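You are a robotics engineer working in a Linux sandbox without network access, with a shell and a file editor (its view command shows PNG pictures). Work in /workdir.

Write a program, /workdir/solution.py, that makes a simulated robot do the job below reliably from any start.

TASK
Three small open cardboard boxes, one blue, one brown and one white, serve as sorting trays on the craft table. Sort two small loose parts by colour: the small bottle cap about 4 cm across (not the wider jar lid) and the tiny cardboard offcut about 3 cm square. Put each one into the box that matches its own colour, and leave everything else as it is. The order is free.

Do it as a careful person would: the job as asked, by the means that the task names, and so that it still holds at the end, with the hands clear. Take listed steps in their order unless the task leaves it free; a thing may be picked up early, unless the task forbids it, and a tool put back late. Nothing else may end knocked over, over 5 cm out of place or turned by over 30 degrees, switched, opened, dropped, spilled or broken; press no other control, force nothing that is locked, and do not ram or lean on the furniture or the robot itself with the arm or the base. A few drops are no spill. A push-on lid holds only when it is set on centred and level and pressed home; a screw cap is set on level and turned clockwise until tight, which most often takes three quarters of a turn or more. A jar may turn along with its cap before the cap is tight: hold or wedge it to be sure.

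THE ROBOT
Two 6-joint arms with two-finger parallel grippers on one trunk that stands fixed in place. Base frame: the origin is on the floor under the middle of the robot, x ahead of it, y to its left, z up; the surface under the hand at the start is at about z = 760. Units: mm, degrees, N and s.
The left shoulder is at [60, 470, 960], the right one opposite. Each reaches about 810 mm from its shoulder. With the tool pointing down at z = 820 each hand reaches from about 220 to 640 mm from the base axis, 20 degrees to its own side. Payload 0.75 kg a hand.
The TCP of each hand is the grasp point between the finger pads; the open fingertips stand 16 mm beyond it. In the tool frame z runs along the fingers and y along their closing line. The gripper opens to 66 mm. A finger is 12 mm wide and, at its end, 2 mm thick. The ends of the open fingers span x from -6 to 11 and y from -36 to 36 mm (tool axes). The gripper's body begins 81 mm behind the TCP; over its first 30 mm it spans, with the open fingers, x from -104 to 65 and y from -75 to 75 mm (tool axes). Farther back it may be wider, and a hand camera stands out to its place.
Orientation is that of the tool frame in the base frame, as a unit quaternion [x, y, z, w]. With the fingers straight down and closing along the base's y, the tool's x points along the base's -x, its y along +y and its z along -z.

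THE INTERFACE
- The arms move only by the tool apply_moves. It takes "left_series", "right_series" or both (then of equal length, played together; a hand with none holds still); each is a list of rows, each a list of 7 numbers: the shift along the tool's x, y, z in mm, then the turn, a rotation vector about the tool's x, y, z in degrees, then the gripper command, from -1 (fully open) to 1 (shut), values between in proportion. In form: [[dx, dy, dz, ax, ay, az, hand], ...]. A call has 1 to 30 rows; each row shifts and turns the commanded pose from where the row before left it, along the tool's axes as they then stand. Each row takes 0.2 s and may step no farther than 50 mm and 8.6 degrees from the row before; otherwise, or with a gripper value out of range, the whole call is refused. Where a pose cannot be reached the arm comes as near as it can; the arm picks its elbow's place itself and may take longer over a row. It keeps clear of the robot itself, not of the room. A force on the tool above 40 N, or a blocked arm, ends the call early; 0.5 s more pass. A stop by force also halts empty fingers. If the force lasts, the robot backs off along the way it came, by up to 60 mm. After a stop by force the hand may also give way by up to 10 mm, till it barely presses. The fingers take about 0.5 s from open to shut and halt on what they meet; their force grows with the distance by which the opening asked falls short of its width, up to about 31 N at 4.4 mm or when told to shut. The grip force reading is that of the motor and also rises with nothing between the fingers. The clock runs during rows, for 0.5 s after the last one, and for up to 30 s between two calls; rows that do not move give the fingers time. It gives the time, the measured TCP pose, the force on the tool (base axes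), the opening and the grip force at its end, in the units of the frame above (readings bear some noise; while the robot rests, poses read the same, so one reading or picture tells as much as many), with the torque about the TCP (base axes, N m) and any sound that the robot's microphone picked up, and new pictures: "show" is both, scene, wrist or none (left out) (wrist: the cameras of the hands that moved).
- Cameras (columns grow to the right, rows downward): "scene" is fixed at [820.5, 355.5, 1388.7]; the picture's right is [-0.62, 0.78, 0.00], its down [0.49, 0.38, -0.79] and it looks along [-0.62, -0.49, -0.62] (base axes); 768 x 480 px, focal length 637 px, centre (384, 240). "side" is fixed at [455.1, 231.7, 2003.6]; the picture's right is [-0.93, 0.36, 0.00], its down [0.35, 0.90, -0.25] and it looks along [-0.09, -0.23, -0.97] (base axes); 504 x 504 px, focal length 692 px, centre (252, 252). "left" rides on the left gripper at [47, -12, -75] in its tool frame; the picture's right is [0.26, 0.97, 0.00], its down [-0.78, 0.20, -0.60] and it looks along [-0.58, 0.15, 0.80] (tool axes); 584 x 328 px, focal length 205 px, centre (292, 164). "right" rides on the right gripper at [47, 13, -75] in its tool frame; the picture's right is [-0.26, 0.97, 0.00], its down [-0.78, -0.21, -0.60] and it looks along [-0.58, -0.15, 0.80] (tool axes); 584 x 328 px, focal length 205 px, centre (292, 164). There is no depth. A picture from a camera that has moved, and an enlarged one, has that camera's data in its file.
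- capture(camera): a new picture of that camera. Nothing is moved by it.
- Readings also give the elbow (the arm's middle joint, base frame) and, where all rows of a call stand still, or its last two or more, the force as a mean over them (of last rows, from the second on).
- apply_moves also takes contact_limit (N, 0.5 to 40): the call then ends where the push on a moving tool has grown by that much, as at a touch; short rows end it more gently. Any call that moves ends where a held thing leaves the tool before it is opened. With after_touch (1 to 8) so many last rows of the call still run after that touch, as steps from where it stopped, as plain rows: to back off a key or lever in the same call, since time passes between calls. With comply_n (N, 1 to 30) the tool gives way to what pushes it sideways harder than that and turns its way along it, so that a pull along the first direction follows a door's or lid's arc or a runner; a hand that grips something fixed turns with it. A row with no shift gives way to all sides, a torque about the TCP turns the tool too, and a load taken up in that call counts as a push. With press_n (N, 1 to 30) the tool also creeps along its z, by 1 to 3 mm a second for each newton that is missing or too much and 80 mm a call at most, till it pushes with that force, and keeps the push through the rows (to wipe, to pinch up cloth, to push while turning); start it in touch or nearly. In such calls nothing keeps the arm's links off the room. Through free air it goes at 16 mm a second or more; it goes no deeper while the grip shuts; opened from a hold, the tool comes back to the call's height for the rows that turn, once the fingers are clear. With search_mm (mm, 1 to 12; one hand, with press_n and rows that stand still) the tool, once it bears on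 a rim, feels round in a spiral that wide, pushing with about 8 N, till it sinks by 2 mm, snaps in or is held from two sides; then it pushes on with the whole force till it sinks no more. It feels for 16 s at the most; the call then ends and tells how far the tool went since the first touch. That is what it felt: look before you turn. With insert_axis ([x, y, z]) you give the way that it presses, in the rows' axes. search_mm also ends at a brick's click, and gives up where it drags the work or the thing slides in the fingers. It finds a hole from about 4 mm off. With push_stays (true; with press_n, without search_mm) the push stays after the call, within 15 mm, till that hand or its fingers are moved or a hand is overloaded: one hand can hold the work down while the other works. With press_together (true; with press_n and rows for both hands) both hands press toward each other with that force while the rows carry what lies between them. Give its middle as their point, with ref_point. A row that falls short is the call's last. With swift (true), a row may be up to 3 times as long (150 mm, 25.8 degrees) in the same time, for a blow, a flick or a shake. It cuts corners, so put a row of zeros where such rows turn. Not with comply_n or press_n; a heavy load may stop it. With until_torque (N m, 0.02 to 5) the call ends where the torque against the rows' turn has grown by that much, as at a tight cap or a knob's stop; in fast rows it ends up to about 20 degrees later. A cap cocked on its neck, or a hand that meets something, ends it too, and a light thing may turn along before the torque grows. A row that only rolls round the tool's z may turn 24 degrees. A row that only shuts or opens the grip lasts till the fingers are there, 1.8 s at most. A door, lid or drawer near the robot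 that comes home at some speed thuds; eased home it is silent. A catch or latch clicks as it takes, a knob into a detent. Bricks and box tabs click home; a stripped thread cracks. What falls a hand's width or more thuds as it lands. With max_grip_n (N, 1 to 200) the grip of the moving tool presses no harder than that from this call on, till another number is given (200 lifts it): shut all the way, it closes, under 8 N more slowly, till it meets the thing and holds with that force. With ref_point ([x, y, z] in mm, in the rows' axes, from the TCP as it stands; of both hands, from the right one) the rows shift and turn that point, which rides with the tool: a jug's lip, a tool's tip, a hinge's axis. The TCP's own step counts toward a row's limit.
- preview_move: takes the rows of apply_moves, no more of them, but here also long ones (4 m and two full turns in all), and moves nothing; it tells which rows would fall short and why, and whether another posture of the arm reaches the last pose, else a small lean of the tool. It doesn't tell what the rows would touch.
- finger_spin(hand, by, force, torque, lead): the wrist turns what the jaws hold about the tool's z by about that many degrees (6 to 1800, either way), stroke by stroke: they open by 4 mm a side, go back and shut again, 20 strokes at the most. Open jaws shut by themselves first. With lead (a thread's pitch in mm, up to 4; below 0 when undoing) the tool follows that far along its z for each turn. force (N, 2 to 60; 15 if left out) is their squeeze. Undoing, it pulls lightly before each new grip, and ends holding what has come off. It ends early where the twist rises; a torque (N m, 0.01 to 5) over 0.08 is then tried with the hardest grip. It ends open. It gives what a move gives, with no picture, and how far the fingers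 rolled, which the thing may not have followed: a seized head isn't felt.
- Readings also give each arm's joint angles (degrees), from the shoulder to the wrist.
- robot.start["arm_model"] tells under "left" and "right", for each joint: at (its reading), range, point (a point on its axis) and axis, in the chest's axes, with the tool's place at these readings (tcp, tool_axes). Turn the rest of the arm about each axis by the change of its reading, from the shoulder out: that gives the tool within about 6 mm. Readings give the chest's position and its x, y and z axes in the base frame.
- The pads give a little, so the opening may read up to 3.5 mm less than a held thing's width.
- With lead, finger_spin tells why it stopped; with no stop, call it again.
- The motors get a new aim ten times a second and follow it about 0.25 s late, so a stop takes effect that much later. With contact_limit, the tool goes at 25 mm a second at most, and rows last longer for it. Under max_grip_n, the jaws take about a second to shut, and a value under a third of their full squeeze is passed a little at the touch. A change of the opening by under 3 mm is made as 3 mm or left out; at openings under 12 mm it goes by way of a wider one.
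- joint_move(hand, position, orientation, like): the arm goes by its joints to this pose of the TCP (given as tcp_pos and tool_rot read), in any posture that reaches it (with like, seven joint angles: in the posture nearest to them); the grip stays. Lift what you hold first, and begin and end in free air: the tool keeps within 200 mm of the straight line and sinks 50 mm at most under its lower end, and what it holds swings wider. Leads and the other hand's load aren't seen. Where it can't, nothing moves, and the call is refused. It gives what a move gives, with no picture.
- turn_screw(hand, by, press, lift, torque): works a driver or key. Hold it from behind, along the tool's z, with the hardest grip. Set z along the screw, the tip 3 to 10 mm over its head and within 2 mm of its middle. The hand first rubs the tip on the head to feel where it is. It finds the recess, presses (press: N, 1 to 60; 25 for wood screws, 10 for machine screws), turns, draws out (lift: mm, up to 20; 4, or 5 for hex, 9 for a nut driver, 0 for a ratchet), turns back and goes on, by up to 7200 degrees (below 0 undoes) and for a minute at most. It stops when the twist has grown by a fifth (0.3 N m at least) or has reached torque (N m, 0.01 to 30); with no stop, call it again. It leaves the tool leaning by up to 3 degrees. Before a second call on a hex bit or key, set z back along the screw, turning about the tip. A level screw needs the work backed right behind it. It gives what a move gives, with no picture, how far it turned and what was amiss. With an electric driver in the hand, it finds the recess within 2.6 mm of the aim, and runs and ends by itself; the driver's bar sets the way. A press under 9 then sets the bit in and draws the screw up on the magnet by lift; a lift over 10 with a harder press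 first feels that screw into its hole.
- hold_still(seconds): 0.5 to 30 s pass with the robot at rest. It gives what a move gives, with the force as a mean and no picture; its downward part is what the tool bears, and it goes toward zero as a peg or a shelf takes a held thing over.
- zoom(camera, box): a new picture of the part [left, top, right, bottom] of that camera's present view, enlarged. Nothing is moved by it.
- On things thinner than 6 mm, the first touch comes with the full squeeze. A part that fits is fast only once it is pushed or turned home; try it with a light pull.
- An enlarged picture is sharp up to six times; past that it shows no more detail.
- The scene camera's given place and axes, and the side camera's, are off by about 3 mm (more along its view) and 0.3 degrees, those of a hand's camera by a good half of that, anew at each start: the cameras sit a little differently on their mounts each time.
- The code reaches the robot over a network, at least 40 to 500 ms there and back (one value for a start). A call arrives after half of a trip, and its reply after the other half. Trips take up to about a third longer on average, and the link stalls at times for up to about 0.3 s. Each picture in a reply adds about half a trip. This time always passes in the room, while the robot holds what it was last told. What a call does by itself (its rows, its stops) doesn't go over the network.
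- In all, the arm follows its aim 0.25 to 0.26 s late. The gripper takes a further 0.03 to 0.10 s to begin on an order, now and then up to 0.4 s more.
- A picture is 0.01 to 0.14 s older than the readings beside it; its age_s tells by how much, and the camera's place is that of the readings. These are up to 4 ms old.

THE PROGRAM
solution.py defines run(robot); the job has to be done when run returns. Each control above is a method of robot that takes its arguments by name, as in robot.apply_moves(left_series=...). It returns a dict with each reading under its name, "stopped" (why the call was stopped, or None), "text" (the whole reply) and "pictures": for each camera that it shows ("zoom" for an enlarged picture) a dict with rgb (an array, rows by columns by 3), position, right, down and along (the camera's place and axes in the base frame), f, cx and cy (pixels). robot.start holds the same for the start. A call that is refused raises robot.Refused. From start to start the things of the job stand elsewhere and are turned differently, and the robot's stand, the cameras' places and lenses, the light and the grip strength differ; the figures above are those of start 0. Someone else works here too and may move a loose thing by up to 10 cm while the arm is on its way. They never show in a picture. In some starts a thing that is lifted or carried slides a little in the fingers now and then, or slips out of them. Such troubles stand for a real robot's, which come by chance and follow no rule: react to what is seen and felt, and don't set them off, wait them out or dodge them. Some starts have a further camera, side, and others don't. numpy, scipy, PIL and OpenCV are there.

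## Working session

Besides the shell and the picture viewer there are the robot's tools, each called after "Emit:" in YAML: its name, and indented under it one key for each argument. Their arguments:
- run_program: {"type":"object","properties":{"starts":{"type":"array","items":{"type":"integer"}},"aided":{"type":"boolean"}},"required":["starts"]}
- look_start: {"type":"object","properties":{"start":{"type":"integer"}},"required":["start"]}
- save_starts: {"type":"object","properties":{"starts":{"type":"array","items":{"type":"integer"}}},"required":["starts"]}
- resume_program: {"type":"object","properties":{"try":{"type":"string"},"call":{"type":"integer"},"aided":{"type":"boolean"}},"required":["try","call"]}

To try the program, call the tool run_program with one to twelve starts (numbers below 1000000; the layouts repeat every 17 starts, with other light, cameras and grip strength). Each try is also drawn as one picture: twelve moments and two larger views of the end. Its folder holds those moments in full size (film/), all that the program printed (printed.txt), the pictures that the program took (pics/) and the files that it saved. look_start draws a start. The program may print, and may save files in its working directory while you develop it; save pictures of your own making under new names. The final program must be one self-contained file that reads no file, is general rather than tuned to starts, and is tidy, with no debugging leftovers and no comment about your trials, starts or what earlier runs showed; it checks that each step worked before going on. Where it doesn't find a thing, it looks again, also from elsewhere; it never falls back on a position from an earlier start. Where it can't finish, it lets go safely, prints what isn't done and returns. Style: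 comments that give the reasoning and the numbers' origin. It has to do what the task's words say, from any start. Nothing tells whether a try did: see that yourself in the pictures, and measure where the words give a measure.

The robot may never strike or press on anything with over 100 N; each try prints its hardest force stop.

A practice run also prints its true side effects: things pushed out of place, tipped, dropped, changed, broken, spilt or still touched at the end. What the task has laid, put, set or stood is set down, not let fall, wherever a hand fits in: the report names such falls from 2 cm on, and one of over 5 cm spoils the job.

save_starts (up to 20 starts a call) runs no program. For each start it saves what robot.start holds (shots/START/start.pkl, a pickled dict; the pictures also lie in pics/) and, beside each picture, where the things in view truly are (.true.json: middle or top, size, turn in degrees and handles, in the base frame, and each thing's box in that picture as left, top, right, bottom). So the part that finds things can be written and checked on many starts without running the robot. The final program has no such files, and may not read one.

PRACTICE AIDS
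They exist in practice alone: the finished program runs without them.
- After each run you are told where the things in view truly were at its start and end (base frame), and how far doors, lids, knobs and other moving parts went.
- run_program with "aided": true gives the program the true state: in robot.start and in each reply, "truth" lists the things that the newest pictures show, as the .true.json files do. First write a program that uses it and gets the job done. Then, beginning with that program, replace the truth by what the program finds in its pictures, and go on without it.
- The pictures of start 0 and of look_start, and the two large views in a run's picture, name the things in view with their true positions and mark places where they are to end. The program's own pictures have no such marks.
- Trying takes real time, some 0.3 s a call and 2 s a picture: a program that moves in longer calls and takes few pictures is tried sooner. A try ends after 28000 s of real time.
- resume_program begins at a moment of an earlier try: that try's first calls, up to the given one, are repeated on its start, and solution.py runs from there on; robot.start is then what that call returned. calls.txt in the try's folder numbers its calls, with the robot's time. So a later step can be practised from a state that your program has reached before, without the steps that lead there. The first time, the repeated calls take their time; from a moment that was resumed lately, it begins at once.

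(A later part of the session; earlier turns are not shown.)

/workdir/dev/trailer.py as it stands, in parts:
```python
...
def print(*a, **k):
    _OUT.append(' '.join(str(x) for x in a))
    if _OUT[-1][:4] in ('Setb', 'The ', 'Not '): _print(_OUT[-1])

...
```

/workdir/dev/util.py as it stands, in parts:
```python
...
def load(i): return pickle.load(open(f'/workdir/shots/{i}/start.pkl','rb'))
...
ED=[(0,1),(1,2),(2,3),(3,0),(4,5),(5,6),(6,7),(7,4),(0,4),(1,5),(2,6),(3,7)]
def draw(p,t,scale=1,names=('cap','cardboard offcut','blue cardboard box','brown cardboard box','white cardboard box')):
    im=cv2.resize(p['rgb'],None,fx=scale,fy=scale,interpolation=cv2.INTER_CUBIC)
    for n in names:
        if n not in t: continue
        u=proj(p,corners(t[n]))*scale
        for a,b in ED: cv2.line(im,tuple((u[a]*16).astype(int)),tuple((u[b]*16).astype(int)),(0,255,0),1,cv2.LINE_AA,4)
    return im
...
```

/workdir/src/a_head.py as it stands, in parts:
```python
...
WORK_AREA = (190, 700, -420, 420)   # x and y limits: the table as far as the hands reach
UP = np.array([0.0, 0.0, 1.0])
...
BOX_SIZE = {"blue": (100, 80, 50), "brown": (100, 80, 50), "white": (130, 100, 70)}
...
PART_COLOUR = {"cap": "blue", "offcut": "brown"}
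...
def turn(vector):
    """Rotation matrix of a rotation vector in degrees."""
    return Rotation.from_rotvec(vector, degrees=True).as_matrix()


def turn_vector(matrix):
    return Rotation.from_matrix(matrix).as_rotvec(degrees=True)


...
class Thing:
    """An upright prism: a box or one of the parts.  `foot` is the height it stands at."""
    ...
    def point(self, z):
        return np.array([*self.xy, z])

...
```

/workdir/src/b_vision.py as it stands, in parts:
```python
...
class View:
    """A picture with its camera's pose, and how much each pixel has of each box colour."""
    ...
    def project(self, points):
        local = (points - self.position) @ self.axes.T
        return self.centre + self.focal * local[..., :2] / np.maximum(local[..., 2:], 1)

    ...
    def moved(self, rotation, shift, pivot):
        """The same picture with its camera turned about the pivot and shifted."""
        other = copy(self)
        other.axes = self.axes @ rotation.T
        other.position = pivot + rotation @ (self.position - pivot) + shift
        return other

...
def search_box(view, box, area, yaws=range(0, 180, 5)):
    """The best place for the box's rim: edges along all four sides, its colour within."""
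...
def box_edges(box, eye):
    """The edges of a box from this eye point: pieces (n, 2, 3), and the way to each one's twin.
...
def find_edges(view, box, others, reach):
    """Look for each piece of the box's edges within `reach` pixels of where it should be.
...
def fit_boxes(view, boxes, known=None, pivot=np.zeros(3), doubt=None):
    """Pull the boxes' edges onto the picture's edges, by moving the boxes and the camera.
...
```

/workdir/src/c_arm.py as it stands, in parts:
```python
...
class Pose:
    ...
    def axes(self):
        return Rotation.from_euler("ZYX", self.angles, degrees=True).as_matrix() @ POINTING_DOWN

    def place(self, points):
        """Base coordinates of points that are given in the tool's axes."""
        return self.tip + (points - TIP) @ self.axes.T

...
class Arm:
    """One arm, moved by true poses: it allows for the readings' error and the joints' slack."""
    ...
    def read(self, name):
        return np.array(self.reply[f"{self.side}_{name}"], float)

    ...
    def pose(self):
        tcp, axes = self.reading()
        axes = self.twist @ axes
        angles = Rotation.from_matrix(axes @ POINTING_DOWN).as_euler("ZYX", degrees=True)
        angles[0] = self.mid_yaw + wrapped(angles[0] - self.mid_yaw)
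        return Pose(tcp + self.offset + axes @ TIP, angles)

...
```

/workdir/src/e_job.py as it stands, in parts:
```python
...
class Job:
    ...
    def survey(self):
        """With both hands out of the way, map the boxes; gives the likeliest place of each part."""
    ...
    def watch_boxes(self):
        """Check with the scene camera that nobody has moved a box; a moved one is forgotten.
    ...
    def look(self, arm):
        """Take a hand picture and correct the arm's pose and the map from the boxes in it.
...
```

View /tmp/a.png

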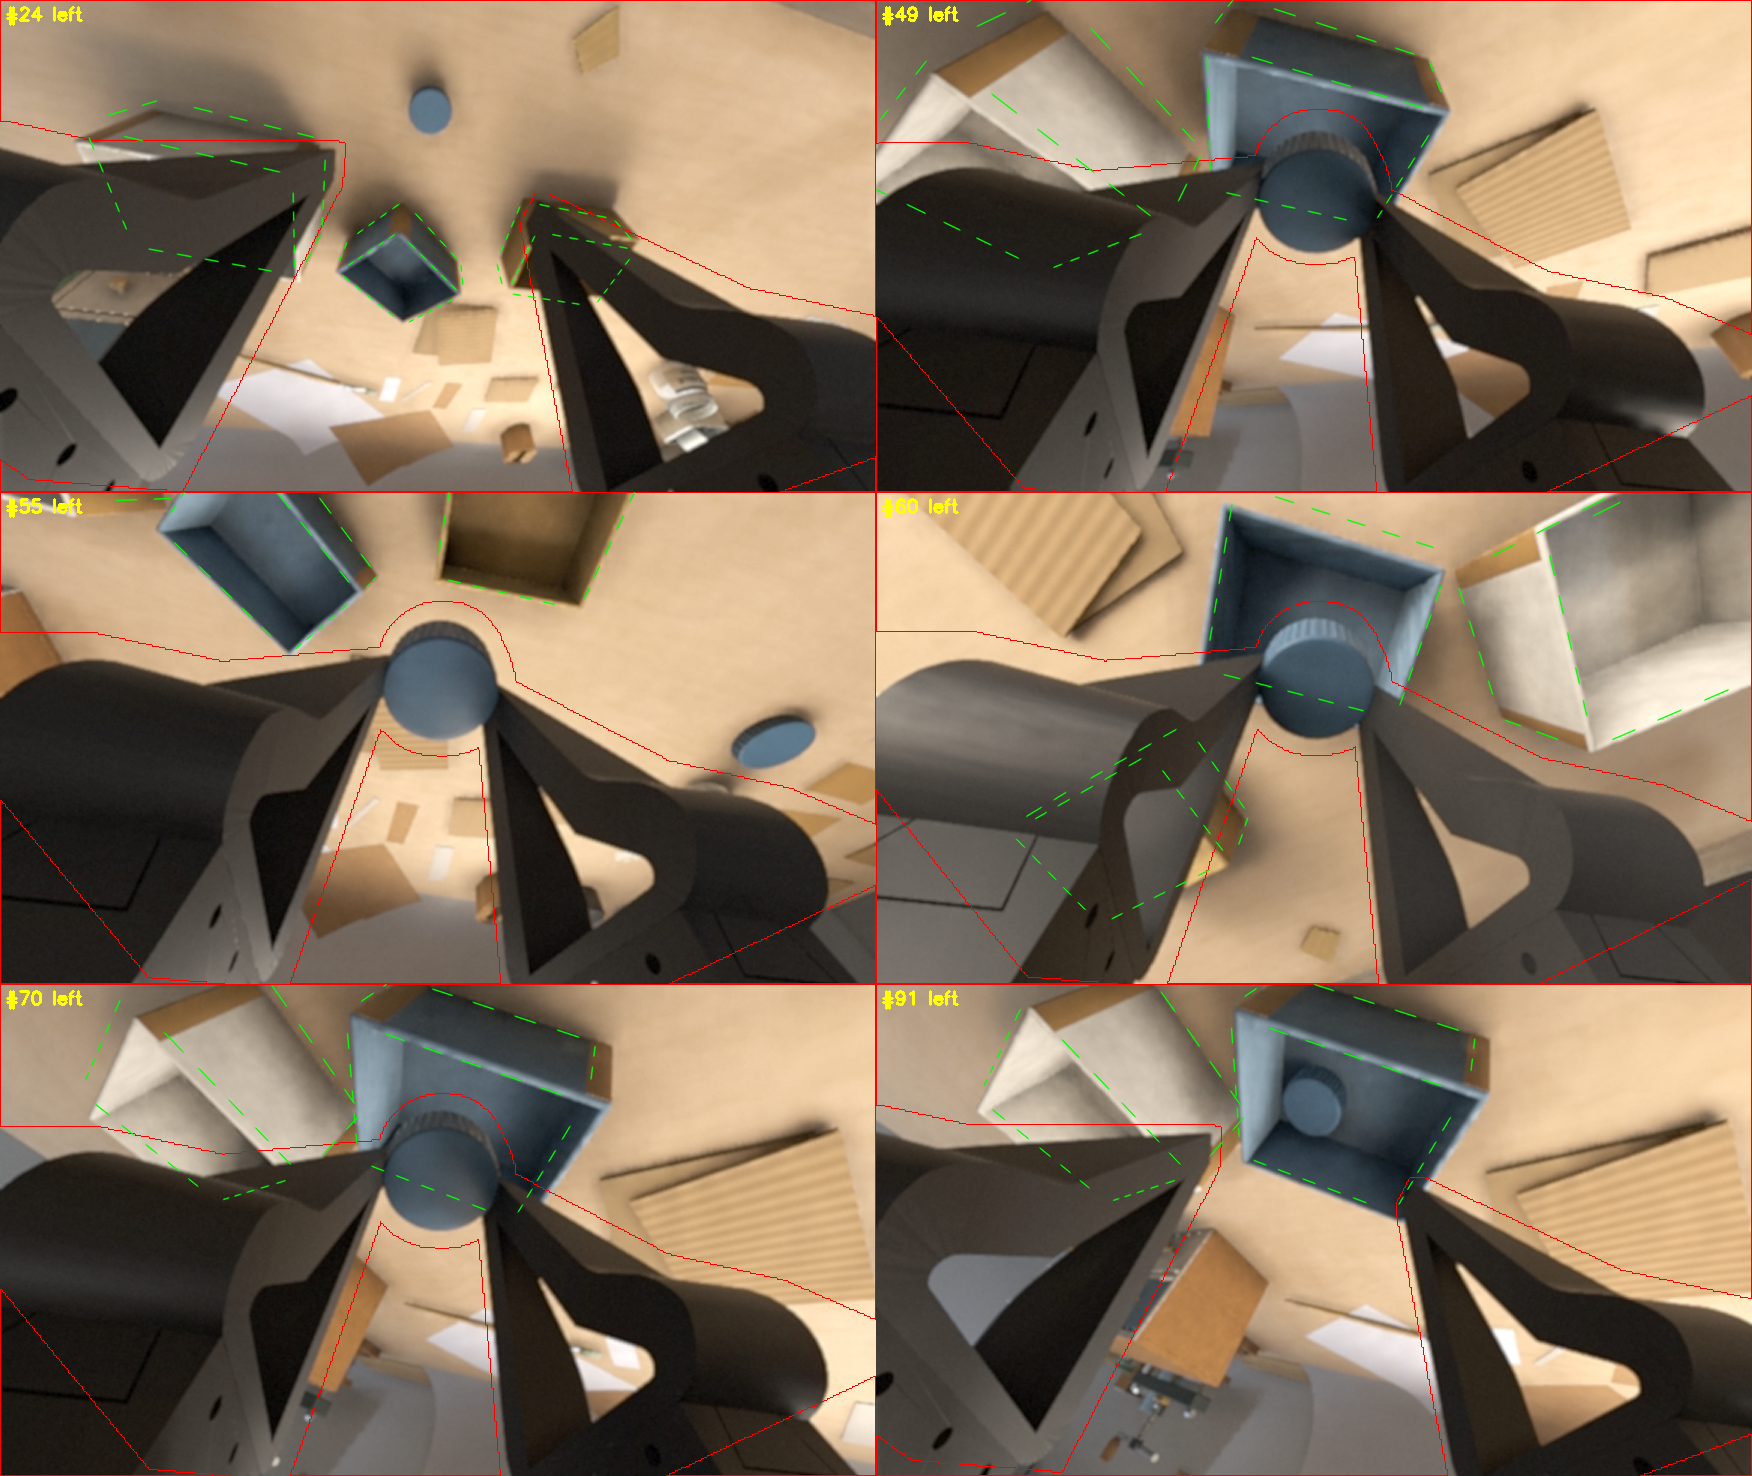

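```bash
cd /workdir && cat > dev/t16.py <<'E'
"""free 6-dof fit of each hand picture against the true boxes"""
import sys,pickle,glob; sys.path.insert(0,'dev')
from util import *
cv2.setNumThreads(1)
exec(''.join(open(f).read() for f in sorted(glob.glob('src/[a-e]_*.py'))))
np.set_printoptions(precision=1,suppress=True,linewidth=200)
def views(run):
    L=pickle.load(open(run+'/log.pkl','rb')); T={}; out=[]; rep=None
    for n,k,r in L:
        if n!='view':
            for t in r.get('truth') or []:
                if t['name'].endswith('cardboard box'): c=t['name'].split()[0]; T[c]=Thing('box',c,BOX_SIZE[c],np.array(t['centre'][:2],float),t['yaw'])
            if 'left_tcp_pos' in r: rep=r
        if n=='capture' and k['camera']!='scene': pic=r['pictures'][k['camera']]
        if n=='view': out.append(dict(run=run,k=k,pic=pic,T=dict(T),rep={a:b for a,b in rep.items() if a not in('pictures','truth')}))
    return out
def camfit(v,boxes,pivot,x0):
    x=np.array(x0,float)
    def cam(x): return v.moved(turn(x[:3]),x[3:],pivot)
    def mis(c): return np.concatenate([np.sum((c.project(b.point(0)+own@turn(UP*b.yaw).T)-f)*nn,axis=1) for b,(own,f,nn,_) in zip(boxes,E)])
    for reach in (8,5,3,3):
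        E=[find_edges(cam(x),b,boxes,reach) for b in boxes]
        def cost(x):
            p=mis(cam(x))/0.6
            return np.concatenate([0.5*p/(1+p**2)**0.4,x/[5,5,5,20,20,20]])
        f=least_squares(cost,x,max_nfev=15); x=f.x
    m=mis(cam(x)); n=sum(e[3].sum() for e in E)
    return (np.abs(m)<1).sum(),n,x,np.sqrt(np.diag(np.linalg.inv(f.jac.T@f.jac)))
def one(d):
    k=d['k']; v=View(d['pic']); v.free=k['free'].astype(np.float32); side=k['side']
    tcp=np.array(d['rep'][side+'_tcp_pos'])
    R=k['axes'].T@np.linalg.inv(v.axes.T); u,_,w=np.linalg.svd(R); R=u@w
    sh=k['position']-(tcp+R@(v.position-tcp))
    off=np.mean([d['T'][c].xy-b['xy'] for c,b in k['boxes'].items() if c in d['T'] and np.linalg.norm(d['T'][c].xy-b['xy'])<20],axis=0)
    boxes=[b for b in d['T'].values() if np.linalg.norm(b.xy-tcp[:2])<260]
    if not boxes: return None
    best=max((camfit(v,boxes,tcp,[*turn_vector(R),*(sh+[*off,dz])]) for dz in(0,-7,-14,7)),key=lambda r:r[0])
    return dict(run=d['run'],n=k['n'],side=side,good=best[0],of=best[1],x=best[2],sd=best[3],used=np.r_[turn_vector(R),sh+[*off,0]],rep=d['rep'],pose=k['pose'])
if __name__=='__main__':
    from multiprocessing import Pool
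    for run in sys.argv[1:]:
        R=[r for r in Pool(2).map(one,views(run)) if r]
        pickle.dump(R,open(run+'/camfit.pkl','wb')); print(run)
        for r in sorted(R,key=lambda r:r['side']):
            print(f"{r['side'][0]}#{r['n']:3d} {r['pose']['tip'].round()}{r['pose']['angles'].round()} {r['good']}/{r['of']} x{r['x']} sdz{r['sd'][5]:.1f} used-x {r['used']-r['x']}")
E
time python3 dev/t16.py runs/012_start5 runs/012_start8; grep LOWER runs/012_start5/dev.txt runs/012_start8/dev.txt
```

```text
runs/012_start5
l#  5 [301.  13. 937.][-1. -0.  3.] 31/42 x[ 1.9 -1.3 -3.1  8.5 15.7  0.2] sdz3.5 used-x [ 0.6  0.7  2.4  2.9 -6.8 -0.1]
l# 24 [297.   1. 940.][0. 0. 0.] 33/46 x[ 2.6 -3.8 -1.9 -1.2 10.5 -5.4] sdz4.7 used-x [-0.1  3.3  1.2 12.9 -2.5  5.4]
l# 27 [308.  -5. 866.][ 0. -1.  0.] 29/35 x[ 3.1 -4.  -2.9  0.4 10.3 -7.9] sdz3.5 used-x [ 0.1  2.5  2.3  4.6 -4.7  7.4]
l# 31 [310.  -1. 824.][-0.  0.  1.] 32/32 x[ 4.4 -2.4 -2.9  3.1  7.  -5.2] sdz2.1 used-x [-0.7  0.9  2.   0.6 -2.1  3.2]
l# 34 [311.  -3. 784.][-0.  0.  0.] 23/24 x[ 4.  -2.1 -3.   4.1  6.4 -5.9] sdz1.7 used-x [-0.1  0.8  2.  -0.7 -2.2  2.6]
l# 49 [446.  21. 863.][-42. -16.   0.] 22/26 x[ 4.1 -1.1 -3.1  4.7  6.5 -7.2] sdz1.0 used-x [-0.3 -0.2  2.1 -0.9 -0.7  7.2]
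l# 55 [454. 123. 941.][-0. -3. -3.] 23/27 x[ 3.7 -0.8 -3.1  4.9  8.1 -5.9] sdz1.6 used-x [ 0.1 -0.5  1.9 -3.  -0.8  5.7]
l# 60 [451.  18. 864.][-221.   20.   -4.] 25/29 x[  3.6  -1.8  -2.9   3.5   4.8 -10.4] sdz0.8 used-x [ 0.3  0.3  1.2 -2.4  5.1  9.1]
l# 66 [454. 122. 937.][-0. -3. -2.] 27/33 x[ 5.1 -1.1 -2.4  3.1  4.  -4.8] sdz1.2 used-x [-1.3 -0.4  0.5 -1.9  4.2  4.2]
l# 70 [460.  26. 860.][-39. -20. -16.] 23/28 x[ 4.9 -4.4 -2.  -4.4 11.1  2.2] sdz1.0 used-x [-1.2  2.9  0.3  7.3 -2.  -3.6]
l# 74 [461.  12. 833.][-39. -20. -16.] 15/22 x[ 4.9 -4.2 -1.8 -1.7  9.6 -1.4] sdz0.8 used-x [-1.3  2.4  0.   5.3 -0.3  0.3]
l# 91 [458.  24. 866.][-39. -20. -16.] 22/31 x[ 5.1 -4.2 -2.1 -4.4 10.   1.2] sdz1.2 used-x [-1.5  2.4 -0.5  6.3  1.4 -3.6]
l# 96 [229. 109. 938.][-0. -0.  0.] 35/45 x[ 6.8 -4.1 -0.9 -2.  -8.3 -7.9] sdz5.5 used-x [-3.3  2.  -1.8  4.6 18.4  8.6]
l# 98 [238. 108. 866.][42.  0. -0.] 16/19 x[ 2.4 -2.8 -2.7 -0.2  4.8 -0.8] sdz5.6 used-x [ 1.1  0.9 -0.2  2.6  4.3 -0.9]
l#102 [240. 109. 825.][45.  0.  0.] 10/11 x[ 1.5 -0.2 -1.   9.6  3.4  2.1] sdz9.4 used-x [ 1.7 -1.5 -2.  -7.1  5.  -4.4]
l#108 [243. 108. 785.][45.  0. -0.] 10/11 x[ 2.1 -0.6 -1.2  8.   1.8 -0.2] sdz6.9 used-x [ 0.9 -0.8 -1.8 -5.6  6.6 -2.4]
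l#120 [407. 164. 864.][4. 1. 0.] 21/25 x[ 4.4 -0.2 -3.3  3.5  6.4 -4. ] sdz0.9 used-x [-1.2 -1.   0.1 -2.7  3.1  5.1]
l#126 [410. 163. 823.][4. 0. 0.] 18/18 x[ 4.2 -0.  -3.6  3.1  6.2 -4.3] sdz0.6 used-x [-1.1 -0.9  0.4 -1.9  2.8  3.4]
l#143 [411. 166. 863.][4. 1. 1.] 22/25 x[ 5.  -0.7 -3.3  3.2  5.  -3.6] sdz0.8 used-x [-1.7  0.   0.  -2.9  5.4  4. ]
r#  9 [ 390. -145.  940.][-2.  0. -0.] 32/37 x[ 0.1  0.1 -2.1  1.6  0.4 -2.6] sdz1.4 used-x [-0.3  0.3 -0.3 -0.3  0.9  1.3]
r# 11 [310.  -2. 864.][-0. -0. -0.] 36/39 x[ 0.  -0.5 -2.   0.2  1.1 -2.8] sdz1.9 used-x [-0.2  0.7 -0.3  0.4  0.7  1.9]
r# 15 [311.   2. 826.][-0. -0. -0.] 34/35 x[ 0.1 -0.2 -1.7  0.5  0.2 -2.4] sdz1.9 used-x [-0.3  0.4 -0.6  0.1  1.5  2.4]
r#149 [ 453. -213.  936.][ 0.  0. -0.] 20/22 x[-0.2 -0.7 -1.9 -0.4  0.6 -1.7] sdz2.5 used-x [-0.1  0.7 -0.5  0.5 -2.1  1.9]
r#153 [ 399. -151.  939.][ 0. -0. -0.] 35/39 x[-0.  -0.2 -2.   0.9  0.4 -2.2] sdz1.1 used-x [-0.2  0.  -0.2  0.1 -1.8  0.9]
r#156 [486. -79. 941.][ -0. -12.  11.] 17/17 x[ 0.6  0.  -1.7  0.1 -0.1 -1.3] sdz1.1 used-x [-0.7 -0.2 -0.5  0.2 -0.1  0.6]
r#158 [428. -34. 938.][  0. -11.  12.] 50/59 x[ 0.5  0.5 -2.1  1.2  0.9 -1. ] sdz0.9 used-x [-0.2 -0.5  0.  -0.6 -1.9 -0.3]
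r#160 [423. -72. 938.][-0. -5.  6.] 45/52 x[ 0.3  0.4 -2.4  1.7  0.5 -1.8] sdz0.7 used-x [ 0.1 -0.4  0.4 -1.  -2.2  0.7]
runs/012_start8
l# 79 [325. 164. 867.][-12.   0.  -1.] 20/21 x[ -1.3  -0.1   0.8  -1.2   1.6 -10.9] sdz6.1 used-x [-0.   2.2 -1.6  2.8  5.7 11.1]
l# 83 [322. 165. 825.][-12.   0.  -0.] 16/16 x[-1.3  0.5  0.5  3.   4.2 -9. ] sdz4.6 used-x [ 0.1  1.6 -1.3 -0.8  4.2  9.2]
l# 86 [323. 163. 785.][-12.  -0.  -0.] 7/7 x[-0.3  0.9  1.3  5.2  1.6 -5.5] sdz9.6 used-x [-1.   1.2 -2.1 -3.   6.8  5.5]
l#102 [535.  73. 863.][122.  24.  -1.] 13/13 x[-0.6  1.  -0.5  1.1  4.9 -0.5] sdz2.6 used-x [-0.5  1.   0.2  1.5 -0.5  0.1]
l#106 [541.  63. 827.][121.  24.  -0.] 11/11 x[-0.3  0.2 -0.3 -1.1  7.2  0.2] sdz2.0 used-x [-0.8  1.8 -0.1  2.5 -1.1 -0.3]
l#129 [542.  67. 870.][121.  24.   1.] 16/19 x[-0.9  0.1 -0.8 -3.5  6.2 -1.2] sdz1.5 used-x [-0.3  1.7  0.4  4.3 -1.3  0.7]
r#  6 [ 398. -102.  939.][-1.  2.  2.] 36/40 x[ 3.6  2.3  0.3 -1.1 -2.1  0.2] sdz3.0 used-x [-1.3 -0.4 -1.5 -0.9  6.8 -0. ]
r#  8 [ 418. -103.  869.][ 0. -0.  1.] 25/28 x[ 3.2  2.7 -0.9 -0.5 -0.6  1.3] sdz2.8 used-x [-0.7 -0.4 -0.4 -0.4  3.  -0.5]
r# 19 [ 402. -103.  940.][ 0.  0. -0.] 38/44 x[ 2.3  0.6 -0.2 -8.8  2.4 -4.8] sdz3.8 used-x [ 0.4  1.6 -0.8  6.2  0.8  4.9]
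r# 22 [ 418. -106.  865.][-20.   0.   0.] 38/41 x[ 3.9  2.1 -0.9 -1.7 -3.6 -0.9] sdz1.7 used-x [-1.   0.2 -0.3 -0.1  4.6  1.6]
r# 26 [ 418. -105.  826.][-20.   0.   1.] 32/33 x[ 3.6  1.9 -1.5  0.  -3.2 -2. ] sdz1.5 used-x [ 0.   0.4  0.3 -1.4  1.   2. ]
r# 29 [ 418. -105.  784.][-20.  -0.  -0.] 20/23 x[ 2.9  2.6 -1.7 -0.9 -1.5  0.7] sdz1.3 used-x [ 0.7 -0.2  0.4  0.1 -0.8 -0.4]
r# 39 [ 544. -125.  863.][ 12. -20.   4.] 34/37 x[ 3.2  1.9 -1.2  1.6 -3.8 -0.2] sdz0.7 used-x [-0.   0.3 -0.   0.1 -0.1  0.7]
r# 42 [ 555. -120.  832.][ 11. -20.   4.] 25/28 x[ 3.3  2.1 -1.3  2.5 -4.5  0.1] sdz0.5 used-x [-0.1  0.2 -0.  -0.3  0.4  0.2]
r# 60 [ 544. -123.  857.][ 12. -20.   4.] 41/43 x[ 3.1  2.  -1.3  1.9 -4.   0.3] sdz0.6 used-x [ 0.   0.2 -0.1  0.1  0.1  0.2]
r# 66 [ 531. -130.  942.][  0. -13.  10.] 56/60 x[ 3.7  1.8 -0.2  0.6 -3.2  0.7] sdz0.6 used-x [-0.3  0.4 -0.6  0.8  1.4  0.6]
r# 68 [ 573. -165.  939.][  0. -17.  10.] 20/22 x[ 2.5  0.9 -0.5 -0.5 -1.2  0.9] sdz1.2 used-x [ 0.9  1.2 -0.3  2.8 -1.4 -0.3]
r# 70 [ 526. -138.  934.][ -0. -13.   9.] 61/64 x[ 3.7  2.  -0.4  1.2 -3.3  0.5] sdz0.5 used-x [-0.2  0.1 -0.4  0.3  0.9 -0.2]
r# 73 [ 558. -121.  940.][ -0. -20.  14.] 29/31 x[ 3.5  1.8 -0.5  1.8 -4.4  0.8] sdz1.6 used-x [-0.1  0.2 -0.3  0.3  0.6  0.1]
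runs/012_start5/dev.txt:LOWER False [311.6   0.1 765.4][-0.2  0.5  0.8] goal [311.   -1.5 765. ][0. 0. 0.]
runs/012_start5/dev.txt:LOWER True [468.6 -19.  784. ][-38.3 -20.7 -16.5] goal [465.1 -15.9 775.7][-38.8 -20.  -16. ]
runs/012_start5/dev.txt:LOWER True [242.7 109.4 764.1][44.7  0.2 -0.3] goal [242.2 109.8 760. ][45.  0.  0.]
runs/012_start5/dev.txt:LOWER True [412.3 162.7 766.4][4.4 0.1 0. ] goal [410.4 163.9 763.3][4.1 0.  0. ]
runs/012_start8/dev.txt:LOWER False [ 414.9 -103.5  765.3][-20.2  -0.   -0.1] goal [ 415.8 -104.2  765. ][-20.   0.   0.]
runs/012_start8/dev.txt:LOWER True [ 578.3 -109.4  775. ][ 11.7 -20.8   4.5] goal [ 574.6 -111.6  772.2][ 11.7 -20.    4. ]
runs/012_start8/dev.txt:LOWER True [320.1 164.4 760.7][-12.7  -0.   -0. ] goal [322.2 163.2 760. ][-12.   0.   0.]
runs/012_start8/dev.txt:LOWER True [560.5  32.8 766.5][121.6  23.3   0.6] goal [555.6  38.6 769. ][121.4  24.    0. ]
real	0m11.237s
user	0m19.440s
sys	0m0.710s
```

```bash
cd /workdir && cat > dev/t17.py <<'E'
import sys; sys.path.insert(0,'dev')
from t16 import *
V={d['k']['n']:d for d in views('runs/012_start5')}
for n in (70,74,91,96):
    d=V[n];k=d['k']; v=View(d['pic']); v.free=k['free'].astype(np.float32); tcp=np.array(d['rep']['left_tcp_pos'])
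    boxes=[b for b in d['T'].values() if np.linalg.norm(b.xy-tcp[:2])<260]
    for dz in (0,-4,-8,-12):
        r=camfit(v,boxes,tcp,[4.1,-1.1,-3.1,4.7,6.5,dz]); print(n,dz,r[0],r[1],r[2])
E
python3 dev/t17.py; python3 - <<'E'
import sys,pickle,glob; sys.path.insert(0,'/workdir/dev')
from util import *
exec(''.join(open(f).read() for f in sorted(glob.glob('/workdir/src/[a-e]_*.py'))))
L=pickle.load(open('/workdir/runs/012_start5/log.pkl','rb')); i=-1; ims=[]
for n,k,r in L:
    if n=='view': continue
    i+=1
    if n=='capture' and k['camera']=='scene' and i<95:
        v=View(r['pictures']['scene']); b=search_box(v,Thing('box','blue',BOX_SIZE['blue']),WORK_AREA); f=fit_boxes(v,[b])[0][0]
        print(i,b.xy,b.yaw,round(b.score,2),f.xy.round(1),round(f.yaw,1),round(f.score,2),round(f.in_sight,2))
        if i in(3,22,46,52):
            S=6; x0,y0=230,230; im=cv2.resize(r['pictures']['scene']['rgb'][y0:y0+110,x0:x0+140],None,fx=S,fy=S,interpolation=cv2.INTER_CUBIC)
            pcs,_=box_edges(f,v.position)
            for a,e in (v.project(pcs)-[x0,y0]+0.5)*S-0.5: cv2.line(im,tuple((a*16).astype(int)),tuple(((a+e)*8).astype(int)),(0,255,0),1,cv2.LINE_AA,4)
            ims.append(im)
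while len(ims)%2: ims.append(ims[0]*0)
cv2.imwrite('/tmp/a.png',np.vstack([np.hstack(ims[i:i+2]) for i in range(0,len(ims),2)])[...,::-1])
E
```

```text
70 0 20 27 [ 5.8 -0.7 -3.2  2.4  7.  -0.5]
70 -4 19 26 [  4.   -0.7  -3.3   0.7   3.4 -11.2]
70 -8 20 26 [  4.   -0.9  -3.4   0.5   3.3 -11.3]
70 -12 22 28 [  4.   -0.4  -3.5   1.1   2.4 -12.8]
74 0 16 22 [ 4.  -2.7 -3.2  1.6  4.  -7.2]
74 -4 17 22 [ 5.3  0.4 -3.8  2.8  2.4 -9.4]
74 -8 18 21 [  3.9  -0.5  -3.3   1.3   3.8 -11.5]
74 -12 18 21 [  3.8  -0.2  -3.4   1.8   3.9 -12. ]
91 0 27 31 [ 4.1 -1.4 -3.1 -0.1  4.4 -9.7]
91 -4 25 31 [  3.8  -1.9  -3.1  -0.6   3.8 -11.1]
91 -8 25 31 [  3.8  -1.9  -3.1  -0.6   3.7 -11. ]
91 -12 25 31 [  3.8  -2.   -3.1  -0.6   3.7 -11.1]
96 0 34 45 [ 6.8 -4.2 -1.  -2.1 -8.2 -8.8]
96 -4 35 45 [ 6.8 -4.2 -1.  -2.1 -8.1 -8.5]
96 -8 34 45 [ 6.8 -4.1 -1.  -2.3 -8.4 -7.7]
96 -12 35 45 [ 6.8 -4.2 -1.1 -2.3 -7.7 -8.3]
3 [405.   -2.5] 50.0 0.84 [409.1  -8.3] 47.7 0.64 1.0
14 [462.5  10. ] 50.0 0.69 [465.4   4.3] 48.1 0.64 1.0
17 [462.5  10. ] 50.0 0.68 [463.1   6.3] 48.7 0.57 1.0
21 [462.5  10. ] 50.0 0.85 [468.   6.] 50.0 0.5 1.0
30 [450.   -2.5] 50.0 0.43 [455.6  -6.6] 47.8 0.46 1.0
33 [452.5 -12.5] 130.0 0.36 [456.2 -16.1] 130.9 0.53 1.0
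42 [462.5  10. ] 50.0 0.7 [468.6   5.6] 50.5 0.5 1.0
44 [462.5  10. ] 50.0 0.85 [465.8   4.4] 48.5 0.61 1.0
48 [462.5  10. ] 50.0 0.72 [468.2   5.5] 50.5 0.57 1.0
51 [462.5  10. ] 50.0 0.85 [468.    5.8] 50.3 0.54 1.0
59 [462.5  10. ] 50.0 0.6 [468.4   5.5] 50.5 0.57 1.0
63 [462.5  10. ] 50.0 0.85 [468.2   5.9] 50.4 0.43 1.0
69 [462.5  10. ] 50.0 0.71 [467.2   3.8] 48.9 0.71 1.0
73 [462.5  10. ] 50.0 0.53 [468.3   6. ] 50.4 0.68 1.0
93 [462.5   5. ] 50.0 0.85 [464.3   4.2] 50.1 0.43 1.0
```

View /tmp/a.png

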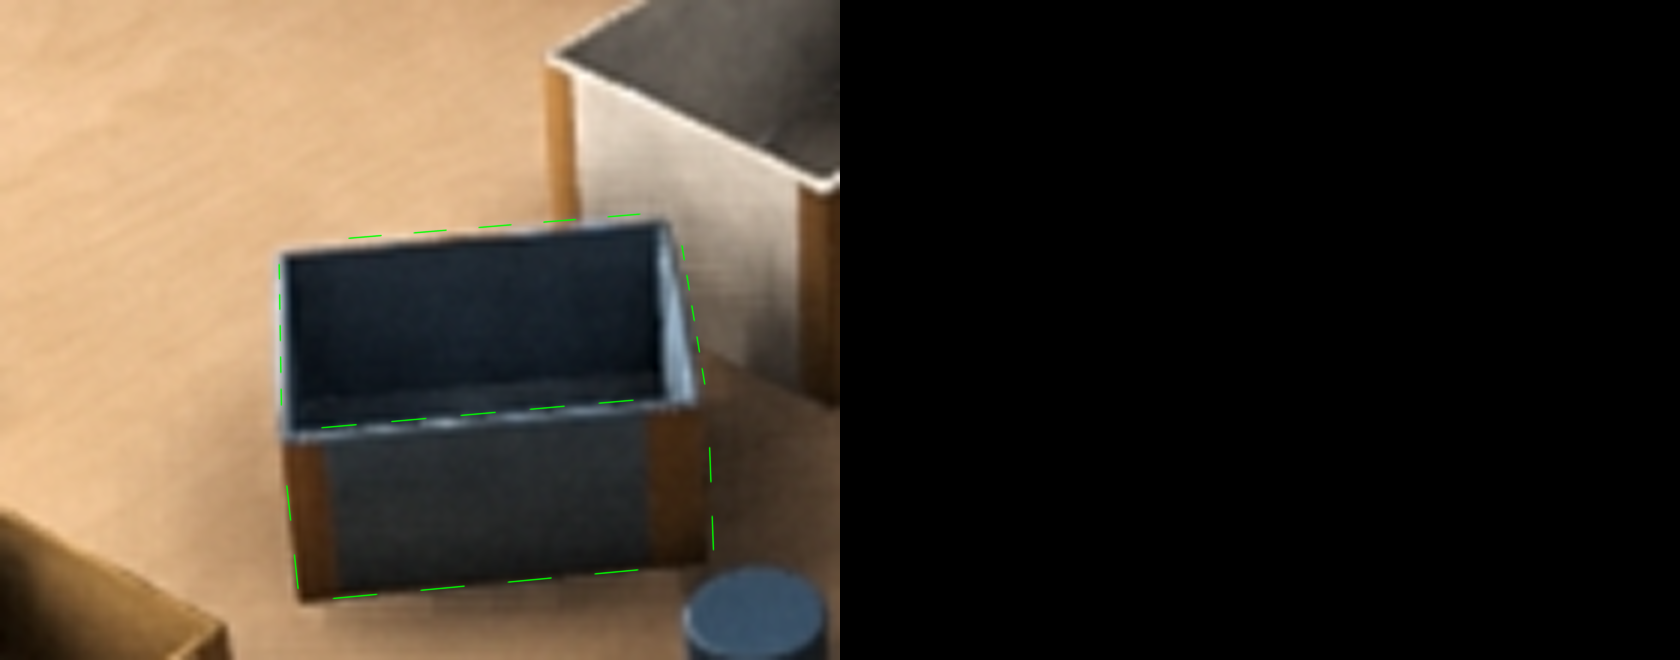

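```bash
cd /workdir && ls runs; python3 dev/t16.py runs/009_start* runs/011_start* runs/012_start{2,6,11,15} > /tmp/t16.out; python3 - <<'E'
import pickle,glob,re,numpy as np
np.set_printoptions(precision=1,suppress=True,linewidth=200)
P=[]
for run in sorted(glob.glob('/workdir/runs/*/camfit.pkl')):
    R=pickle.load(open(run,'rb')); txt=open(run.replace('camfit.pkl','dev.txt')).read().split('\n'); n=0
    for l in txt:
        m=re.match(r'  mv#(\d+) (\w)',l)
        if m: n=int(m[1]); side=m[2]
        if l.startswith('LOWER True'):
            v=[np.array(x.split(),float) for x in re.findall(r'\[([^\]]*)\]',l)]
            near=[r for r in R if r['side'][0]==side and abs(r['n']-n)<32 and r['sd'][5]<2.5 and np.linalg.norm(r['pose']['tip'][:2]-v[0][:2])<70]
            if near:
                z=np.array([r['x'][5] for r in near]); P.append((v[0][2]-v[2][2],np.median(z)))
                print(run.split('/')[3],side,v[1].round(),'touch',round(v[0][2]-v[2][2],1),'cam',z)
P=np.array(P); print(np.corrcoef(P.T)[0,1],np.polyfit(P[:,1],P[:,0],1),P.std(0),(P[:,0]+P[:,1]).std(),P.mean(0))
E
```

```text
003_start20
004_start19
007_start2
007_start9
008_start0
008_start1
008_start14
008_start3
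008_start4
008_start8
009_start0
009_start1
009_start14
009_start3
009_start4
010_start16
010_start4
011_start1
011_start12
011_start13
011_start3
011_start5
012_start11
012_start15
012_start2
012_start5
012_start6
012_start8
009_start0 r [  5. -33.   3.] touch 0.7 cam [ 1.7 -1.3]
009_start0 l [-18.  -8.  -0.] touch -0.7 cam [-1.1]
009_start0 l [-15.  -5.  -0.] touch -1.0 cam [1.3 1.2 1.6]
009_start1 r [12. -8.  0.] touch -1.7 cam [-2.4 -2.  -2.8]
009_start1 l [ -9. -21.  -1.] touch 0.1 cam [ 0.7  0.5 -2.3  4.4]
009_start1 l [75. 26. -2.] touch 10.4 cam [-2.3  4.4 -1.3  0.8]
009_start1 l [-15. -41.  -1.] touch 0.0 cam [-1.3  0.8  1.2]
009_start1 l [-100.  -41.    2.] touch 8.6 cam [ 1.2 -1.4 -1. ]
009_start1 l [ -8. -41.  -2.] touch 22.2 cam [ 1.2 -1.4 -1. ]
009_start1 l [-99. -41.   2.] touch 13.9 cam [ 3.4 -0.7]
009_start1 l [ -9. -42.  -0.] touch 20.2 cam [ 0.1 -1.7 -0.7]
009_start14 r [-75.  10.  19.] touch 2.4 cam [-2.2 -1.1  0.1]
009_start14 l [-30.  -9.  -1.] touch 2.7 cam [-4.6 -4.1 -6.2 -5.9]
009_start14 l [76.  0. -4.] touch 3.6 cam [-5.4 -7.9 -5.8]
009_start3 r [-66.  -0.   0.] touch 1.6 cam [ -5.2  -2.1 -16.3]
009_start3 l [ 30. -20.  -1.] touch -2.3 cam [ 2.7  1.3 -4.1]
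009_start3 l [-10.   1. -19.] touch 0.3 cam [-4.6 -9.2 -4.1 -6.7 -4.2  8.5]
009_start4 r [29. -6.  0.] touch 0.4 cam [-1.8 -1.  -1.4]
009_start4 l [20. -0. -3.] touch -1.1 cam [-1.7 -0.8 -2.2]
011_start1 r [12. -4. -0.] touch 0.3 cam [-2.3 -2.1 -2.6]
011_start1 l [78. 16. -1.] touch -1.6 cam [3.]
011_start1 l [1. 0. 0.] touch -3.7 cam [-0.1  0.2 -0.2]
011_start12 r [-87.  21.   9.] touch 1.0 cam [-0.   0.8  1.1]
011_start12 l [-58.  -3.  -0.] touch 2.5 cam [-5.6 -5.6]
011_start12 l [46.  0.  4.] touch 2.7 cam [-7.2 -2.6  0.6]
011_start13 r [-18.  -0.   8.] touch 0.6 cam [-0.4 -0.7 -0.8]
011_start13 l [-24.  -4.  -0.] touch 2.1 cam [-2.9 -6.5 -2.7]
011_start13 l [46. -0. -4.] touch 1.5 cam [-5.9 -5.3 -0.2]
011_start3 r [24. -0. -0.] touch 1.0 cam [-5.3 -4.7 -4.7]
011_start3 l [-150.   20.   -0.] touch -2.5 cam [ 0.2  3.   2.3 -0.3]
011_start3 l [-13.   1.   0.] touch -4.5 cam [ 7.1 -3.4 -0.6]
011_start5 r [-42.  -0.  25.] touch 1.2 cam [-1.7 -1.4 -2. ]
011_start5 l [ 4. -1. -1.] touch 3.8 cam [-4.2 -4.  -3.9]
012_start11 r [ 40. -14.   0.] touch 3.1 cam [-3.2 -4.2 -3.5]
012_start11 l [-13.  -0.   0.] touch 0.3 cam [-1.9 -2.5 -2.3]
012_start11 l [-105.   -0.   13.] touch 2.0 cam [-1.7 -1.7 -0.9]
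012_start15 r [ 1. -8.  0.] touch 0.1 cam [-0.5 -0.8 -0.8]
012_start15 l [22. -0. -1.] touch -1.4 cam [-4.6 -4.3 -3.6]
012_start2 r [ 21. -12.   1.] touch 1.5 cam [-5.  -5.1 -5.4]
012_start2 l [66.  0.  0.] touch 2.6 cam [-4.7 -2.1 -2.7]
012_start5 l [-38. -21. -16.] touch 8.3 cam [-10.4   2.2  -1.4   1.2]
012_start5 l [4. 0. 0.] touch 3.1 cam [-4.  -4.3 -3.6]
012_start6 r [ 43. -25.   0.] touch -1.5 cam [3.8 2.5]
012_start6 l [-9.  0. -0.] touch -1.0 cam [4. 4.]
012_start6 l [78. -0. -0.] touch 0.0 cam [0.9 2.7 2.5 4.3 3.4]
012_start8 r [ 12. -21.   4.] touch 2.8 cam [-0.2  0.1  0.3  0.7  0.9  0.5  0.8]
012_start8 l [122.  23.   1.] touch -2.5 cam [ 0.2 -1.2]
-0.05610885459438985 [-0.1  2. ] [5.3 2.5] 5.686388175849742 [ 2.2 -1.4]
```

```bash
cd /workdir && cat > dev/t17.py <<'E'
import sys; sys.path.insert(0,'dev')
from t16 import *
V={d['k']['n']:d for d in views('runs/012_start5')}
ims=[]
for n,x0 in ((70,[4.1,-.4,-3.5,1.1,2.4,-12.8]),(70,[4.9,-4.4,-2.,-4.4,11.1,2.2]),(74,[3.8,-0.2,-3.4,1.8,3.9,-12.]),(96,[6.8,-4.2,-1.,-2.1,-8.2,-8.8])):
    d=V[n];k=d['k']; v=View(d['pic']); v.free=k['free'].astype(np.float32); tcp=np.array(d['rep']['left_tcp_pos'])
    boxes=[b for b in d['T'].values() if np.linalg.norm(b.xy-tcp[:2])<260]
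    r=camfit(v,boxes,tcp,x0); print(n,r[0],r[1],r[2]); x=r[2]; c=v.moved(turn(x[:3]),x[3:],tcp)
    S=2.2; im=cv2.resize(d['pic']['rgb'],None,fx=S,fy=S,interpolation=cv2.INTER_CUBIC); im=(255*(im/255.)**0.7).astype(np.uint8)
    for b in boxes:
        own,f,nn,_=find_edges(c,b,boxes,3); p=c.project(b.point(0)+own@turn(UP*b.yaw).T)
        for a,e in zip((p+.5)*S-.5,(f+.5)*S-.5):
            cv2.circle(im,tuple(a.round().astype(int)),2,(0,255,0) if np.linalg.norm(a-e)<S else (255,0,0),-1); cv2.circle(im,tuple(e.round().astype(int)),1,(255,255,0),-1)
    ims.append(im[:450,100:1000] if n!=96 else im[270:720,100:1000])
cv2.imwrite('/tmp/a.png',np.vstack([np.hstack(ims[i:i+2]) for i in range(0,len(ims),2)])[...,::-1])
E
python3 dev/t17.py
```

```text
70 22 28 [  4.   -0.5  -3.5   1.    2.4 -12.8]
70 19 28 [ 4.9 -3.8 -2.4 -3.4  9.5 -0.3]
74 18 21 [  4.   -0.6  -3.3   1.1   3.7 -11.4]
96 35 45 [ 6.8 -4.2 -1.  -2.4 -8.3 -8.1]
```

View /tmp/a.png

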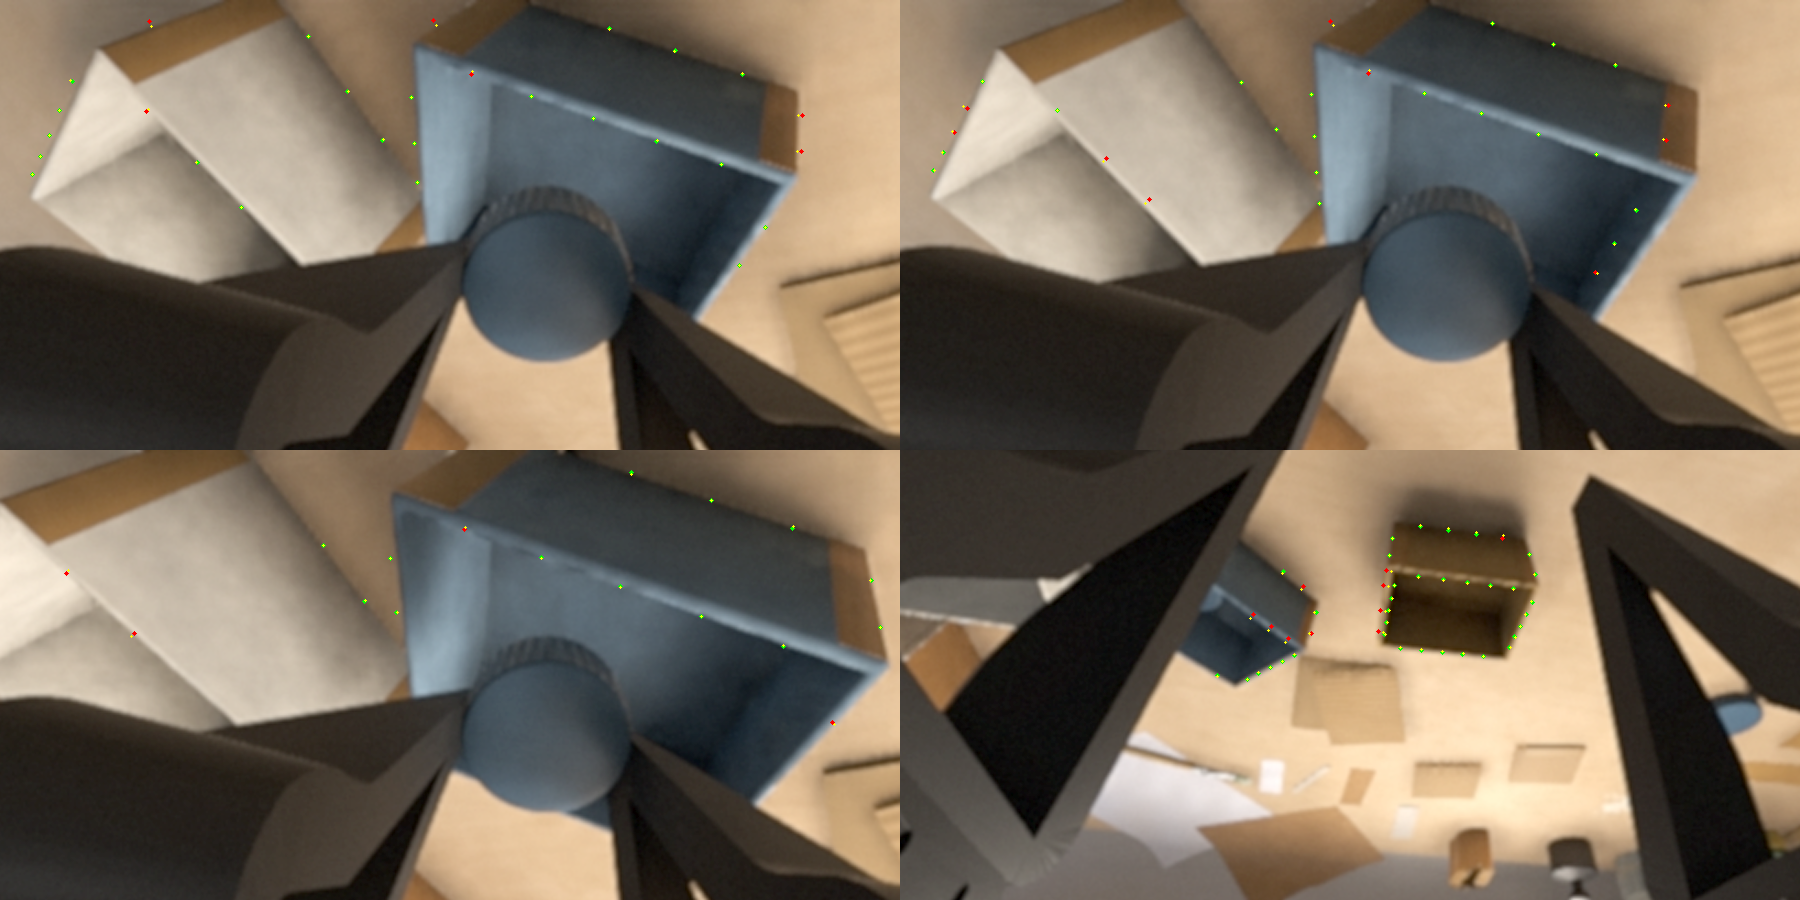

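```bash
cd /workdir && cat > dev/replay.py <<'E'
"""replay the logged pictures through the current filter: replay.py [-v] RUNS"""
import sys,pickle,glob,os,time; sys.path.insert(0,'dev')
from util import *
cv2.setNumThreads(1)
SRC=os.environ.get('SRC','src')
exec(''.join(open(f).read() for f in sorted(glob.glob(SRC+'/[a-e]_*.py'))))
np.set_printoptions(precision=1,suppress=True,linewidth=200)
class Fake:
    def capture(s,camera): return s.next
def replay(run):
    L=pickle.load(open(run+'/log.pkl','rb')); rb=Fake(); rb.start=L[0][2]; job=Job(rb)
    Arm.park=lambda s:None; job.find=lambda *a:Thing('cap','blue',(1,1,1))
    T={}; out=[]; M=dict(score=[],miss=0,false=0,late=0,rel=[],jump=[],looks=0,lost=0,t=0); i=-1; prev={}
    for j,(n,k,r) in enumerate(L):
        if n=='view': continue
        i+=1; now={}
        for t in r.get('truth') or []:
            nm=t['name']
            if nm.endswith('cardboard box'): T[nm.split()[0]]=t
            if nm=='lid' and t['size'][0]<50: now['cap']=t
            if nm=='cardboard offcut': now['offcut']=t
        if 'left_tcp_pos' in r:
            for a in job.arms: a.reply=r
        if n!='capture': continue
        rb.next=r
        wrong={c for c,b in job.boxes.items() if c in T and np.linalg.norm(b.xy-T[c]['centre'][:2])>25}
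        if k['camera']=='scene':
            if all(abs(a.read('tcp_pos')[1])>330 and a.read('tcp_pos')[0]<340 for a in job.arms):
                job.survey(); lost=[c for c in('blue','brown') if c not in job.boxes or np.linalg.norm(job.boxes[c].xy-T[c]['centre'][:2])>25]
                M['lost']+=len(lost)
                if lost: out.append(f'#{i} survey lacks {lost}')
            else:
                try:
                    job.watch_boxes()
                    if wrong: M['late']+=1; out.append(f'#{i} watch misses {wrong}')
                except Setback as e:
                    if str(e).split()[1] not in wrong: M['false']+=1; out.append(f'#{i} FALSE {e}')
            continue
        vk=L[j+1][1]; arm=job.arms[k['camera']=='right']; arm.load=vk['load']; t0=time.time()
        view,seen=job.look(arm); M['looks']+=1; M['t']+=time.time()-t0
        M['score']+=[job.boxes[c].score for c in seen]
        s=np.r_[turn_vector(arm.twist),arm.offset]
        if seen:
            if arm.side in prev: M['jump'].append(np.abs(s-prev[arm.side]))
            prev[arm.side]=s
        line=f"#{i} {arm.side[0]} {arm.pose.tip.round()}{arm.pose.angles.round()} {s} "+' '.join(f'{c[:2]}{job.boxes[c].score:.2f}' for c in sorted(seen))
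        if arm.load is not None:
            name='cap' if len(arm.load)>8 else 'offcut'; c=PART_COLOUR[name]
            if np.linalg.norm(arm.pose.tip[:2]-T[c]['centre'][:2])<70 and arm.pose.tip[2]<880:
                if c not in seen: M['miss']+=1; line+=' MISS'
                elif name in now:
                    e=(arm.pose.place(arm.load).mean(axis=0)[:2]-job.boxes[c].xy)-(np.array(now[name]['centre'][:2])-T[c]['centre'][:2])
                    M['rel'].append([*e,(job.boxes[c].yaw-T[c]['yaw']+90)%180-90,name=='cap']); line+=f' rel {e}'
        out.append(line)
    return run,out,M
if __name__=='__main__':
    from multiprocessing import Pool
    verbose='-v' in sys.argv
    R=Pool(2).map(replay,[a for a in sys.argv[1:] if a!='-v'],1)
    for run,out,M in R:
        for l in out:
            if verbose or any(w in l for w in('MISS','FALSE','misses','lacks')): print(run[5:],l)
    cat=lambda key:np.array([x for _,_,M in R for x in M[key]])
    rel=cat('rel'); d=np.linalg.norm(rel[:,:2],axis=1)
    print({k:round(sum(M[k] for _,_,M in R)) for k in('looks','miss','false','late','lost','t')},'seen',len(cat('score')),'score',cat('score').mean().round(3),np.percentile(cat('score'),10).round(2))
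    print('rel cap',np.percentile(d[rel[:,3]>0],[50,80,95,100]),'offcut',np.percentile(d[rel[:,3]==0],[50,80,95,100]),'yaw',np.percentile(abs(rel[:,2]),[50,80,95,100]),'jump x10',10*cat('jump').mean(0))
E
rm -rf src_v2; cp -r src src_v2; time python3 dev/replay.py runs/009_start{0,14,4} runs/011_* runs/012_*
```

```text
009_start0 #24 r [500. -25. 864.][  5. -28.  -0.] [-0.4  3.5 -2.8  2.9 -1.4  0. ]  MISS
011_start5 #10 watch misses {'blue'}
011_start5 #13 watch misses {'blue'}
012_start5 #14 watch misses {'blue'}
012_start5 #21 survey lacks ['blue']
012_start5 #42 FALSE the blue box has been moved
012_start5 #49 l [446.  21. 863.][-42. -16.   0.] [ 3.9 -1.3 -1.  -4.2  6.5  0. ]  MISS
012_start5 #60 l [451.  18. 864.][-221.   20.   -4.] [ 4.  -1.3 -2.  -4.9  9.2  0. ] wh0.81 MISS
012_start5 #69 FALSE the blue box has been moved
012_start5 #70 l [457.  25. 860.][-39. -19. -16.] [ 4.2 -1.3 -2.1 -5.2  7.9  0. ]  MISS
012_start5 #119 FALSE the blue box has been moved
012_start5 #145 survey lacks ['blue']
012_start5 #162 survey lacks ['blue']
{'looks': 247, 'miss': 4, 'false': 3, 'late': 3, 'lost': 3, 't': 58} seen 283 score 0.83 0.62
rel cap [ 1.8  3.7  9.1 12. ] offcut [2.8 3.7 5.1 5.3] yaw [0.3 0.7 1.1 1.8] jump x10 [1.5 1.3 1.  7.1 8.6 0. ]
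real	2m36.899s
user	4m53.577s
sys	0m2.002s
```

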